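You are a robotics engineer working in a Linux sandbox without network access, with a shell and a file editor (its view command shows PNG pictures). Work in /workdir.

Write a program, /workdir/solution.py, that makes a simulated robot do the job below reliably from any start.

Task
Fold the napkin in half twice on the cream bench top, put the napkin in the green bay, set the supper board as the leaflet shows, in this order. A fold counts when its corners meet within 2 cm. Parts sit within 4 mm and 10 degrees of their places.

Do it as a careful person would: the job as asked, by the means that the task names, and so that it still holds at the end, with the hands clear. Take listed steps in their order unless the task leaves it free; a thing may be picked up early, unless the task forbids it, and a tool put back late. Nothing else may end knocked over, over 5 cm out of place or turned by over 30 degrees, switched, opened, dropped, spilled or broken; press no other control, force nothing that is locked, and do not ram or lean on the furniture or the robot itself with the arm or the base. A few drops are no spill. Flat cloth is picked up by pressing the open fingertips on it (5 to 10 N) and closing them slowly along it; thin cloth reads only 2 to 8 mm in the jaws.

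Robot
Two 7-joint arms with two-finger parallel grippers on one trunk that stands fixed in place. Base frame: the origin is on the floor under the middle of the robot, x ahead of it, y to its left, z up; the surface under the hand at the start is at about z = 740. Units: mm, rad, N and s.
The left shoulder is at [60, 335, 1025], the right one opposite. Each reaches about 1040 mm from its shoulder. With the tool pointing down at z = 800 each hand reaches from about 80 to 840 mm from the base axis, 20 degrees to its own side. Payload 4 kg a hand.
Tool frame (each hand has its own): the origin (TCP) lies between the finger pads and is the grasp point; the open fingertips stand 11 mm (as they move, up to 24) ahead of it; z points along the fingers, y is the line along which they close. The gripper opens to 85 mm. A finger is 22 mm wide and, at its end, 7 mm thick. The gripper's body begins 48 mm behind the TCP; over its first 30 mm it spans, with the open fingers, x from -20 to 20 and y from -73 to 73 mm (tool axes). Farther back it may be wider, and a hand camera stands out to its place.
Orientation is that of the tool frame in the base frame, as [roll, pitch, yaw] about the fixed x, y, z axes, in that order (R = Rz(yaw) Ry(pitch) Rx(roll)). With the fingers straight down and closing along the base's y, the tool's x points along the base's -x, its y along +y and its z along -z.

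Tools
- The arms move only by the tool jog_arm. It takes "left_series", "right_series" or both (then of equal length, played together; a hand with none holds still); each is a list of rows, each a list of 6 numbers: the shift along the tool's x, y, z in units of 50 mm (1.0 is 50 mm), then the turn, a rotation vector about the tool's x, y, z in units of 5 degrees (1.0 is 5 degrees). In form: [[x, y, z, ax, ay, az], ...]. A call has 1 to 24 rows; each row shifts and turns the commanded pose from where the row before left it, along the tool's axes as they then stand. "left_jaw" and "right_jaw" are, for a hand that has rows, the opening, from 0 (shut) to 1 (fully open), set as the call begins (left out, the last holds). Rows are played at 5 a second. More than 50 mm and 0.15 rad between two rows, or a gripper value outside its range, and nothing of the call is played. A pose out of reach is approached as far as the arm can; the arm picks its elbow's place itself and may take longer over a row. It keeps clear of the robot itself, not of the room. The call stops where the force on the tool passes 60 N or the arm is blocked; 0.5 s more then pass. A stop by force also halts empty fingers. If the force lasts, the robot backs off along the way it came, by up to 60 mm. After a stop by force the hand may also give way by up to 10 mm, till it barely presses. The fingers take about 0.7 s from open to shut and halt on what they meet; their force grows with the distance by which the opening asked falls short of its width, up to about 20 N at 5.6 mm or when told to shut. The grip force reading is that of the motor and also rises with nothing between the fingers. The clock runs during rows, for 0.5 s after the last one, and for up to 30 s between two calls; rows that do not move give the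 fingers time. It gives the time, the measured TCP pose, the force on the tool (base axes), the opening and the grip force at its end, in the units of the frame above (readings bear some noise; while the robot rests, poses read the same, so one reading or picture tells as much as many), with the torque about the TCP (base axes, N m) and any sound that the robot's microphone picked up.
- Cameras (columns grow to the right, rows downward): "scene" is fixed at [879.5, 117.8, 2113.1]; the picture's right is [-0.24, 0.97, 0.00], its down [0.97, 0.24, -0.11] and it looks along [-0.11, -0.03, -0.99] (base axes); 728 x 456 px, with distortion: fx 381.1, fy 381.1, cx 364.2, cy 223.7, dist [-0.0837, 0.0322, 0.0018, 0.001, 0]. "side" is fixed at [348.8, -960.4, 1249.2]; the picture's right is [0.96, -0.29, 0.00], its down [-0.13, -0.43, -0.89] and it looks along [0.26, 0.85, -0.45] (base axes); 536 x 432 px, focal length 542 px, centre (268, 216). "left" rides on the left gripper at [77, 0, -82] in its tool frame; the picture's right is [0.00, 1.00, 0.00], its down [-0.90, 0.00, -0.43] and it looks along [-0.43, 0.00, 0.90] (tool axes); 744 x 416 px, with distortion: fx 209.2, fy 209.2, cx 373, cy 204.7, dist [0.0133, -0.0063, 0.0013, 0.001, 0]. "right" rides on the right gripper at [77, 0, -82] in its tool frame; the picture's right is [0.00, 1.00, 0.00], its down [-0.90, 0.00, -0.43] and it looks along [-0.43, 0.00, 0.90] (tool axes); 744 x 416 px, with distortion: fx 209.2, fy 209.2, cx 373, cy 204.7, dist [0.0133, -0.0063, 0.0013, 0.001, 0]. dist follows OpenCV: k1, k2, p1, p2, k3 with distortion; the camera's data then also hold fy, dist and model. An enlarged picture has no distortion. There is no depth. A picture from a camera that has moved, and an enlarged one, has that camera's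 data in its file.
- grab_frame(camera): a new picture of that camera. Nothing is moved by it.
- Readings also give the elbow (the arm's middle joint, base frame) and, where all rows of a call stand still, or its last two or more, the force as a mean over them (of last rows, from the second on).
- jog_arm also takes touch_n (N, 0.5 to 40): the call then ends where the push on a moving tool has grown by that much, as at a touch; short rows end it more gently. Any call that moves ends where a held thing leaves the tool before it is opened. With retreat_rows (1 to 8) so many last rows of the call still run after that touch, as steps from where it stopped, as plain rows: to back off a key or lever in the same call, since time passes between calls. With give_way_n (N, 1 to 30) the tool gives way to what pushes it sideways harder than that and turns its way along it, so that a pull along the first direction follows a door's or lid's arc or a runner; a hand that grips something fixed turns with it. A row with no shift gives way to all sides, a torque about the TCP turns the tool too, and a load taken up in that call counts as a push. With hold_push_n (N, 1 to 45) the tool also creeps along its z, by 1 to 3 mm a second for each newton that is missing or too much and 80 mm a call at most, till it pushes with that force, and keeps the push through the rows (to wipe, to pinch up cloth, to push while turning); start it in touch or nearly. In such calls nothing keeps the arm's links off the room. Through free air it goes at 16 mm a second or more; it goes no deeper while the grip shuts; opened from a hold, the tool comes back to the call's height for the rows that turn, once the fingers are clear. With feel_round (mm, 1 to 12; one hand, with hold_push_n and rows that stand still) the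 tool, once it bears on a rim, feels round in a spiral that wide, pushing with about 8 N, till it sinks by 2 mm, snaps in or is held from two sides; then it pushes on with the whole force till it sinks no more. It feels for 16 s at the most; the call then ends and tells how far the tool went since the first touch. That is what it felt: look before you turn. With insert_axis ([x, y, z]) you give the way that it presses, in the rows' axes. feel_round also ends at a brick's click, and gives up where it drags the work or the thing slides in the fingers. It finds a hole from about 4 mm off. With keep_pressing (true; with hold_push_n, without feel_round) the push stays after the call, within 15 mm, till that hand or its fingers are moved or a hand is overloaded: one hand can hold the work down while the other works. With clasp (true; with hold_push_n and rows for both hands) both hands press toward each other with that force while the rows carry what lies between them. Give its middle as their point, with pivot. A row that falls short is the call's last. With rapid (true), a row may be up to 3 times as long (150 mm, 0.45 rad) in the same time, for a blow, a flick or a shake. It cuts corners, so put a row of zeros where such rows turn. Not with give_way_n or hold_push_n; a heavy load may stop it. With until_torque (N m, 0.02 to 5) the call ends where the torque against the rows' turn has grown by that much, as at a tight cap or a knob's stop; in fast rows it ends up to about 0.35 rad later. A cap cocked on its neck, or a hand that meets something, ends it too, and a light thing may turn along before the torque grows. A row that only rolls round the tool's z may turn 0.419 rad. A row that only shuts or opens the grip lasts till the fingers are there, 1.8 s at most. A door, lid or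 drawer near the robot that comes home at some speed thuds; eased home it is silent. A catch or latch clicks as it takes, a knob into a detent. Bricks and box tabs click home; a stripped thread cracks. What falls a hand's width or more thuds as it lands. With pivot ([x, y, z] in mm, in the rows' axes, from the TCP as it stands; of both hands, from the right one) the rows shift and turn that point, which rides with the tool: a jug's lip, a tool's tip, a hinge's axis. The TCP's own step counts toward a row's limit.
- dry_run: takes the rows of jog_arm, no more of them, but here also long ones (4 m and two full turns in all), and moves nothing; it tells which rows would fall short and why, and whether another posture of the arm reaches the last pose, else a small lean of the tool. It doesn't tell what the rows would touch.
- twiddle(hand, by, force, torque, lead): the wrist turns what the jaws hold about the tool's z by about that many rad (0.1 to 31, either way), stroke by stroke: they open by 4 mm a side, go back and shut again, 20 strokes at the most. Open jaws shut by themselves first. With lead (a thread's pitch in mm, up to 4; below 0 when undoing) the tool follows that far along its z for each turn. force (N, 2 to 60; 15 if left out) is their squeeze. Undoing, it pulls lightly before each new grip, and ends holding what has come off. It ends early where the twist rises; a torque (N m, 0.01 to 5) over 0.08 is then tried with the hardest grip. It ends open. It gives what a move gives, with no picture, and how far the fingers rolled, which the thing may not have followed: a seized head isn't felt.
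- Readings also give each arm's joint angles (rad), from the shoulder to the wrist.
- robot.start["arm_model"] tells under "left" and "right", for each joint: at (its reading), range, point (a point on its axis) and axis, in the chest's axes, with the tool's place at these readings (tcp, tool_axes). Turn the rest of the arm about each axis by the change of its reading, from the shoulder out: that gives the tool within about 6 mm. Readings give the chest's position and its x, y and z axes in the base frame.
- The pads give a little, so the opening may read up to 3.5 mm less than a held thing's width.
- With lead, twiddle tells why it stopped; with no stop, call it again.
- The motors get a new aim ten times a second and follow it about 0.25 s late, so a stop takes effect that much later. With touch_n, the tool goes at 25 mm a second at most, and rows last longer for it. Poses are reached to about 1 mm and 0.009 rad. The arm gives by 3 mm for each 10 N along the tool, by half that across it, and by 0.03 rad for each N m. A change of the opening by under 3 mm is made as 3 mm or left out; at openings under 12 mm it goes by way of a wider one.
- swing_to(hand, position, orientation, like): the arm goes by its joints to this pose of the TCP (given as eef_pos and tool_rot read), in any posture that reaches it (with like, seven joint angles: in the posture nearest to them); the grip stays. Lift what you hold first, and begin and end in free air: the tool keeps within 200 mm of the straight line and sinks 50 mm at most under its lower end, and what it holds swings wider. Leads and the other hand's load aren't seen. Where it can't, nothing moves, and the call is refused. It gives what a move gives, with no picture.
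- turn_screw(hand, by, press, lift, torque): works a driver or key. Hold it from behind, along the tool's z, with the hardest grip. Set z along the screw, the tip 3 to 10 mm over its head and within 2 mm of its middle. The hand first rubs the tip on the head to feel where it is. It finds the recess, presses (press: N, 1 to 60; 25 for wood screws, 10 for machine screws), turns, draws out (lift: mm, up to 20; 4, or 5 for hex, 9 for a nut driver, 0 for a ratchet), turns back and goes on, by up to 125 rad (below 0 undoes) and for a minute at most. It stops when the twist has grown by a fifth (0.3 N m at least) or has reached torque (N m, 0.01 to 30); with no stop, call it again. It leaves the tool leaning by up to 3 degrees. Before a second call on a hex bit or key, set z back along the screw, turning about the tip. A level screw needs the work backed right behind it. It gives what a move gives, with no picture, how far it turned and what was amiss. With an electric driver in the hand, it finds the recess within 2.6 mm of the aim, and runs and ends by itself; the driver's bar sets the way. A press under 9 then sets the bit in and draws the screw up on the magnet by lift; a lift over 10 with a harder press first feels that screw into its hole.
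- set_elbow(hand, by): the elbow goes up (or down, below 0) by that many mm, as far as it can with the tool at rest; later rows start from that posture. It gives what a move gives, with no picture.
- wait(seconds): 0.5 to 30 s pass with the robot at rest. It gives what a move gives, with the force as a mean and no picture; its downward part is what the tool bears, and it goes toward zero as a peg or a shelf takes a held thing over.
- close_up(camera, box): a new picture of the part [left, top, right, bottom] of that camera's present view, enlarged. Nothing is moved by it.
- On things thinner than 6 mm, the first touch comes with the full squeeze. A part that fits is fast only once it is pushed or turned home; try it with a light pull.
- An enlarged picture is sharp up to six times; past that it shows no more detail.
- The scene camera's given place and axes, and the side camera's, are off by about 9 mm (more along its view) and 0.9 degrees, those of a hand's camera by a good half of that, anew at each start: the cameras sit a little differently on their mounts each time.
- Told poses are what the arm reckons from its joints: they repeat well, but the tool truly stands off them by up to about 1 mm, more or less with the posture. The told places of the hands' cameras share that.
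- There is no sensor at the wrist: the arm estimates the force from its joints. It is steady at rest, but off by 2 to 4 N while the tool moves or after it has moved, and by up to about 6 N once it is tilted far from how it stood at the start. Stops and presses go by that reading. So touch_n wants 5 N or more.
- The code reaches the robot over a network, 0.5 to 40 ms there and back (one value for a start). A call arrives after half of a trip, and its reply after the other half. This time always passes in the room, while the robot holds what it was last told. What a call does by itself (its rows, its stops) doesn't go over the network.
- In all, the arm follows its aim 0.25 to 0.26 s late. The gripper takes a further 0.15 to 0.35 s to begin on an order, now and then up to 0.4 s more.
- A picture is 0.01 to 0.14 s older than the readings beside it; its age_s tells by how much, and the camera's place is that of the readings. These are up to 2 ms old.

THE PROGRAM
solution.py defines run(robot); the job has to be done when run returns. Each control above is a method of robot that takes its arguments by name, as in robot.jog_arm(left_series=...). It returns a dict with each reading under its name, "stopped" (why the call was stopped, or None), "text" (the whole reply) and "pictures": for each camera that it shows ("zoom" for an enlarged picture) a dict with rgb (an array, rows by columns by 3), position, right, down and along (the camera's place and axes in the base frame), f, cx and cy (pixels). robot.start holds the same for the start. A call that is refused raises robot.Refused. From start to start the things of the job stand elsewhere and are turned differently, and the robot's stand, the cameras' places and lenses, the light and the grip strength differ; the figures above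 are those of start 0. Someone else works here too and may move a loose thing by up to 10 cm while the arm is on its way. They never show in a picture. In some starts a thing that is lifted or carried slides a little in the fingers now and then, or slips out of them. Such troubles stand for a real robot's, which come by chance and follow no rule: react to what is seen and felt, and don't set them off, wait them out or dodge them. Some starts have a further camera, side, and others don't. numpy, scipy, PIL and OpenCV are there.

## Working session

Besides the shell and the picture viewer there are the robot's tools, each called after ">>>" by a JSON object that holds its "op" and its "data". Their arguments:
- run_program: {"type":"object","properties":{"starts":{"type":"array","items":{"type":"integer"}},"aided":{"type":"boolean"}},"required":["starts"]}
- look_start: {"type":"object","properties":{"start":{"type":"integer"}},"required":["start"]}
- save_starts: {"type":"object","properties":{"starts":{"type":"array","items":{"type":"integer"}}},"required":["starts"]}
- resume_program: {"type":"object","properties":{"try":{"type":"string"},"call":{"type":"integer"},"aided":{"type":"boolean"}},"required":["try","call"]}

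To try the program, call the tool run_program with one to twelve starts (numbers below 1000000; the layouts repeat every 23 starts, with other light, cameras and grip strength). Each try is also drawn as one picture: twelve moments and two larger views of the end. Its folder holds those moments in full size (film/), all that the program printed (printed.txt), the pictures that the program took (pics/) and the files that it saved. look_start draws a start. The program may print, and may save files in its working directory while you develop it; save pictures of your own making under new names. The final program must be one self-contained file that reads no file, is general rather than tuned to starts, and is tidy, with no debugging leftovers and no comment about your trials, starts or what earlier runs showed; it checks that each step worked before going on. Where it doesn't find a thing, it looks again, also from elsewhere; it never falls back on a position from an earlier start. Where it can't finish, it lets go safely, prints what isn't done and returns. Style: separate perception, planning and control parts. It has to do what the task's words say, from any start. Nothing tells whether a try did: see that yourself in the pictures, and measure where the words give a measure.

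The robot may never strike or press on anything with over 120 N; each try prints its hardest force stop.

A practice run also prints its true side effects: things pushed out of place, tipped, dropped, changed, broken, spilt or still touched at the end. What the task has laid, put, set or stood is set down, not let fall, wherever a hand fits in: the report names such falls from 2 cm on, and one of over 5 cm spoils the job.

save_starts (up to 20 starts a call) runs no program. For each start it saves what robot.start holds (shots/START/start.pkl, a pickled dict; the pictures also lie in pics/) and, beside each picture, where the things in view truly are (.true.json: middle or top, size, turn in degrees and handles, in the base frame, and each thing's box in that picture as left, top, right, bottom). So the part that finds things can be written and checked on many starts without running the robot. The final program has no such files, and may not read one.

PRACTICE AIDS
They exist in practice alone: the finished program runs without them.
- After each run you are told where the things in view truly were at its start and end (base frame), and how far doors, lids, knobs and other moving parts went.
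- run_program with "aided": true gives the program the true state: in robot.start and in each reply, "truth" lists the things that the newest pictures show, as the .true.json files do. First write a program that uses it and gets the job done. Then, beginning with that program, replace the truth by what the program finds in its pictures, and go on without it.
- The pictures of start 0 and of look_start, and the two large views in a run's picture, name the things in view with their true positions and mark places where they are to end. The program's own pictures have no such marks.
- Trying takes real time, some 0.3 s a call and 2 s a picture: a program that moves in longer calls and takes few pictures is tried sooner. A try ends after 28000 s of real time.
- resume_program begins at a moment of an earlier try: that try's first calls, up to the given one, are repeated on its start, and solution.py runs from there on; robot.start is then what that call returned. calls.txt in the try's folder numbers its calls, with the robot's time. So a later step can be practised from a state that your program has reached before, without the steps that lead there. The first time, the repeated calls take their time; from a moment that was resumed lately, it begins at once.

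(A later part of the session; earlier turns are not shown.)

View /workdir/end_199.png

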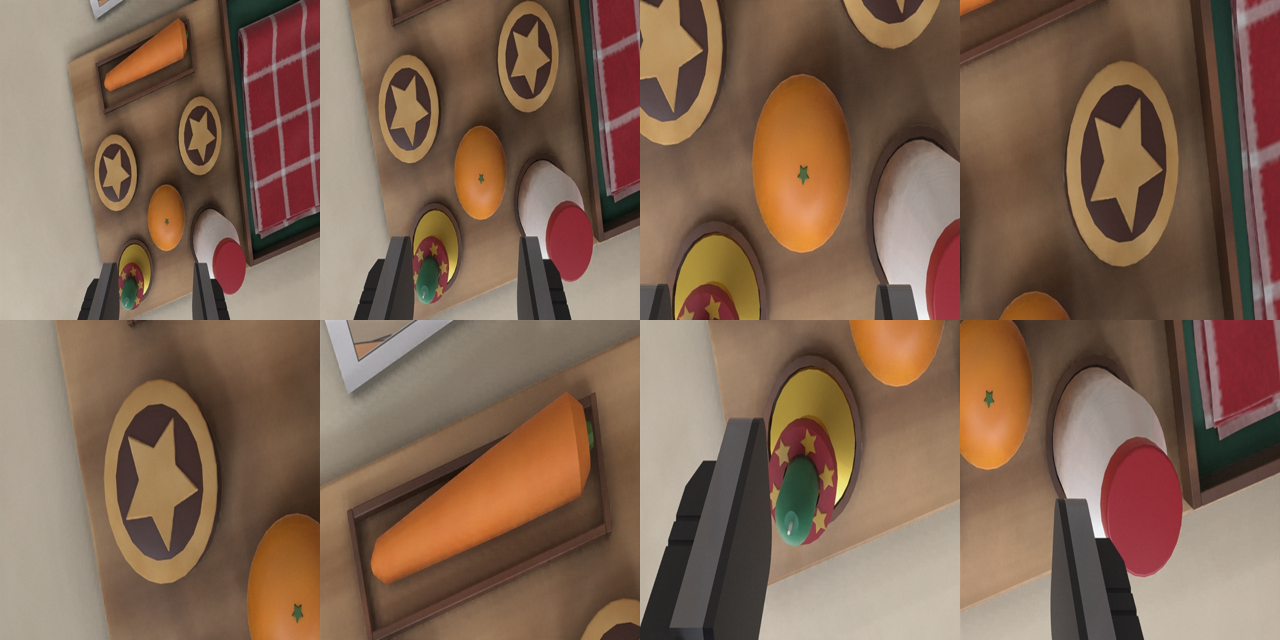

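View /workdir/end_194.png

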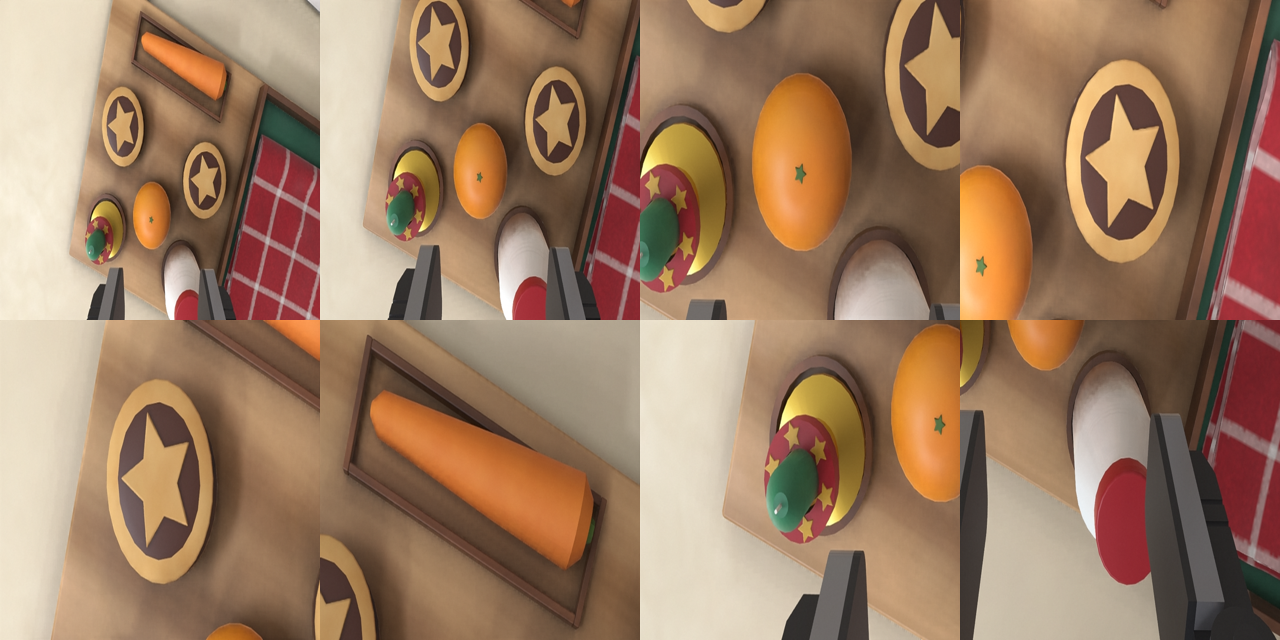

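```bash
cd /workdir; grep -n -E "^ *(171|176|148|153|125|130):" *.py 2>/dev/null | cut -c1-330; ls -d runs/*start171 runs/*start176 runs/*start148 runs/*start153 2>/dev/null; sed -n 1076,1185p solution.py; sed -n 2338,2420p solution.py
```

```text
runs/121_start148
runs/121_start153
runs/124_start171
runs/124_start176
runs/127_start176
    points = [(sx * x, sy * y, z) for x, y, z in sections for sx in (-1, 0, 1) for sy in (-1, 1)]
    points += [(x, y, z) for x, z in ((50, -72), (75, -64), (100, -72)) for y in (-24, 0, 24)]
    return np.array(points, float)


def columns(part):
    """Rows of x, y, radius and top z of upright cylinders that hold a part."""
    kind, pose = part.kind, part.pose
    if kind is CARROT:
        centres = pose.out([(x, 0, 9) for x in np.linspace(-45, 45, 7)])
        return np.c_[centres[:, :2], np.linspace(15, 10, 7), centres[:, 2] + np.linspace(17, 7, 7)]
    centres = pose.out([(0, 0, h) for h in np.linspace(0, kind.height, 4)])
    top = centres[:, 2].max() + kind.radius * norm(pose.R[:2, 2])
    return np.c_[centres[:, :2], np.full(4, kind.radius), np.full(4, top)]


class Surroundings:
    """The things that a hand has to keep clear of."""

    def __init__(self, bench, board, parts):
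        self.bench, self.board = bench, board
        self.columns = np.vstack([np.array([[0.0, 0.0, 0.0, 0.0]])] + [columns(part) for part in parts])

    def gaps(self, points, deck):
        """How far each point lies beside, and how far over, each part, the board (up to `deck`) and its bay."""
        local = self.board.into(points)
        aside = [np.linalg.norm(points[:, None, :2] - self.columns[:, :2], axis=2) - self.columns[:, 2],
                 (np.abs(local[:, :2]) - BOARD_HALF).max(1), np.abs(local[:, :2] - BAY_MIDDLE[:2]).max(1) - BAY_HALF - 6]
        return np.column_stack(aside), points[:, 2:] - np.r_[self.columns[:, 3], TOP + deck, TOP + BAY_WALL + 6]

    def clearance(self, points):
        return float(np.maximum(*self.gaps(points, DECK - 4)).min())

    def lift(self, points, margin=13.0):
        """How much these points must rise to pass clear of everything."""
        aside, over = self.gaps(points, DECK + RIM)
        return float(np.max(margin - over[aside < margin], initial=0.0))

    def cost(self, points):
        """Grows as the points come near a thing, or near the leaflet at the back of the bench."""
        local = self.bench.into(points)
        beyond = max(0.0, np.max(local[:, 0] - 0.3 * local[:, 2]) - 30)
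        clearance = self.clearance(points)
        return 0.03 * max(0.0, 12 - clearance) + 0.5 * max(0.0, 3 - clearance) + 0.01 * beyond


def grip_on(kind, side, lean, roll=0.0):
    """The tool's pose in a part's frame when it holds that part."""
    axes = tool_axes(side, lean, roll)
    tip = tip_length(kind.grip_width)
    contact = np.array([-np.clip(20 * np.sin(lean), -5, 5), 0, tip - 4])
    if kind is CARROT:
        pose = Pose(np.array([-4.0, 0, 9.6]) - axes @ contact, axes)
    else:
        pose = Pose(-axes @ contact, axes)
    lowest = pose.out(gripper_points(kind.grip_width + SPARE * (kind is CARROT))[:12])[:, 2].min()
    if kind is CARROT:
        return pose.raised(np.clip(1.5 - lowest, -2, 2))
    return pose.raised(kind.grip_height - lowest)


@dataclass
class Transfer:
    """How a part is taken to its seat: by which hand and grip, and how it is turned at each end."""
    kind: Kind
    hand: str
    grip: Pose
    pick_yaw: float
    seat_turn: float

    def grasp(self, part):
        return Pose(part.pose.p, spin(self.pick_yaw)) @ self.grip


def plan_transfer(arms, world, part, seat):
    """The plainest way to take a part to its seat that is within reach and clear of other things."""
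    kind = part.kind
    points = gripper_points(kind.grip_width + SPARE)
    if kind is CARROT:
        grips = [(side, lean, roll) for side in (0, np.pi) for lean in np.radians(np.arange(-30, 41, 10))
                 for roll in np.radians(np.arange(-30, 31, 5))]
    else:
        grips = [(0, lean, 0) for lean in np.radians(np.arange(0, 41, 4))]

    def rate(arm, grip, spot, yaw):
        tool = Pose(spot, spin(yaw)) @ grip
        off = wrap(tool.yaw - arm.outward(spot))
        if abs(off) > 2.4 or not arm.reaches(tool, tool.raised(70)):
            return np.inf
        return 0.12 * off ** 2 + world.cost(tool.out(points))

    best, best_cost = None, np.inf
    for side, lean, roll in sorted(grips, key=lambda grip: abs(grip[1]) + 3 * abs(grip[2])):
        effort = abs(lean) + 3 * abs(roll)
        if effort > best_cost:
            break
        grip = grip_on(kind, side, lean, roll)
        for hand, arm in arms.items():
            turns = [0.0] if kind is CARROT else np.radians(np.arange(0, 360, 6))
            picks = [rate(arm, grip, part.pose.p, part.pose.yaw + turn) for turn in turns]
            places = [rate(arm, grip, seat.p, seat.yaw + turn) for turn in turns]
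            costs = effort + np.add.outer(picks, places)
            if kind.period:
                costs[np.abs(wrap(np.subtract.outer(turns, turns), kind.period)) > 0.01] = np.inf
            pick, place = np.unravel_index(np.argmin(costs), costs.shape)
            if costs[pick, place] < best_cost:
                best_cost = costs[pick, place]
                best = Transfer(kind, hand, grip, part.pose.yaw + turns[pick], turns[place])
    if best is None:
        raise Failure(f"the {kind.name} is out of reach")
    def put(self, hold, step):
        """Carries a held part to where it goes next and sets it down. Returns it as it then lies, if it is there."""
        hand = hold.plan.hand
        arrived = self.carry(hold)
        if arrived:
            self.lower(hold)
        last_seen = self.rig.pose(hand) @ hold.pose
        self.let_go(hand, step.kind)
        if arrived and hold.step is step:
            self.follow_board(hand, step, empty=True)
        part = self.sight(hand, Part(step.kind, self.seat_pose(hold.step)), released=True)
        height = floor_height(self.place.board, last_seen.p)
        self.add_loose(part or Part(step.kind, Pose.level(last_seen.p, last_seen.yaw, height), 2.0))
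        return part

    def set_part(self, step):
        part = None
        for attempt in range(9):
            hold = self.pick(step)
            if hold is not None:
                part = self.put(hold, step)
            if part is not None and self.is_seated(step, part, 3.1 + 0.12 * attempt, 7):
                self.loose = [old for old in self.loose if not same_spot(old, part)]
                self.seated[step] = part
                self.upset.clear()
                return
            self.suspect(step.kind)
        raise Failure(f"the {step.kind.name} could not be set in its place")

    def inspect(self):
        """Looks the board over from several sides, and gives up as loose the parts that none shows in their seats."""
        rig, hand = self.rig, self.place.near
        doubted = [step for step in LEAFLET if step.kind not in (HOLDER, CANDLE)]     # the ring vouches for these
        rig.rest(other(hand))
        for turn, lean in ((0, 0.3), (0.9, 0.15), (-0.9, 0.15)):
            if doubted:
                rig.view_from_above(hand, self.place.board.out([105, 0, DECK]), 290, 130, turn, lean)
                self.follow_board(hand, LEAFLET[0], empty=True)
                seen = [self.sight(hand, self.seated[step]) for step in doubted]
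                doubted = [step for step, part in zip(doubted, seen) if part is None or not self.is_seated(step, part, 3.7, 9)]
        for step in doubted:
            self.add_loose(self.seated.pop(step))

    def set_board(self):
        for _ in range(3):
            for step in LEAFLET:
                if step not in self.seated:
                    self.set_part(step)
            self.inspect()
            if len(self.seated) == len(LEAFLET):
                return
        raise Failure("a part does not stay in its place")


ROUNDS = 28         # moves that it may take to bring a hem to the front edge
ATTEMPTS = 6        # tries at each fold
BUNCHED = 10.5      # the flaw of a bunched napkin's hem
PALE = 3.5          # how much of a single hem is too pale to show at a slant
PLEAT = 2.6         # the most that a pleat of one layer reads in the jaws
NAPKIN_STEPS = ("the first fold", "the second fold", "the napkin in the bay")


class Folder:
    """Folds the napkin twice and lays it in the bay.

    For each fold a hem is slid out over the bench's front edge. Both hands take it by its faces, let
    the cloth hang, draw it onto the bench over that edge, and bring the hem down on the opposite one.
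    """

    def __init__(self, place, world):
        self.place, self.rig, self.room = place, place.rig, Room(world)
        self.middle = self.find()
        self.hands = sorted(HANDS, key=lambda hand: -norm(self.middle - self.rig.arms[hand].shoulder))
        self.hand = self.hands[1]
        self.arm, self.side = self.rig.arms[self.hand], SIDES[HANDS.index(self.hand)]
        self.front = self.locate_front()
        self.last = None    # the latest pull on the crumpled napkin
        self.misses = []    # the ways of taking hold that have failed since one worked
        self.done = 0       # how many of the napkin's steps are done

    def find(self):
        """Where the napkin lies, as the scene camera shows it, or else a hand's over either end of the bench."""
        rig, bench = self.rig, self.place.bench
```

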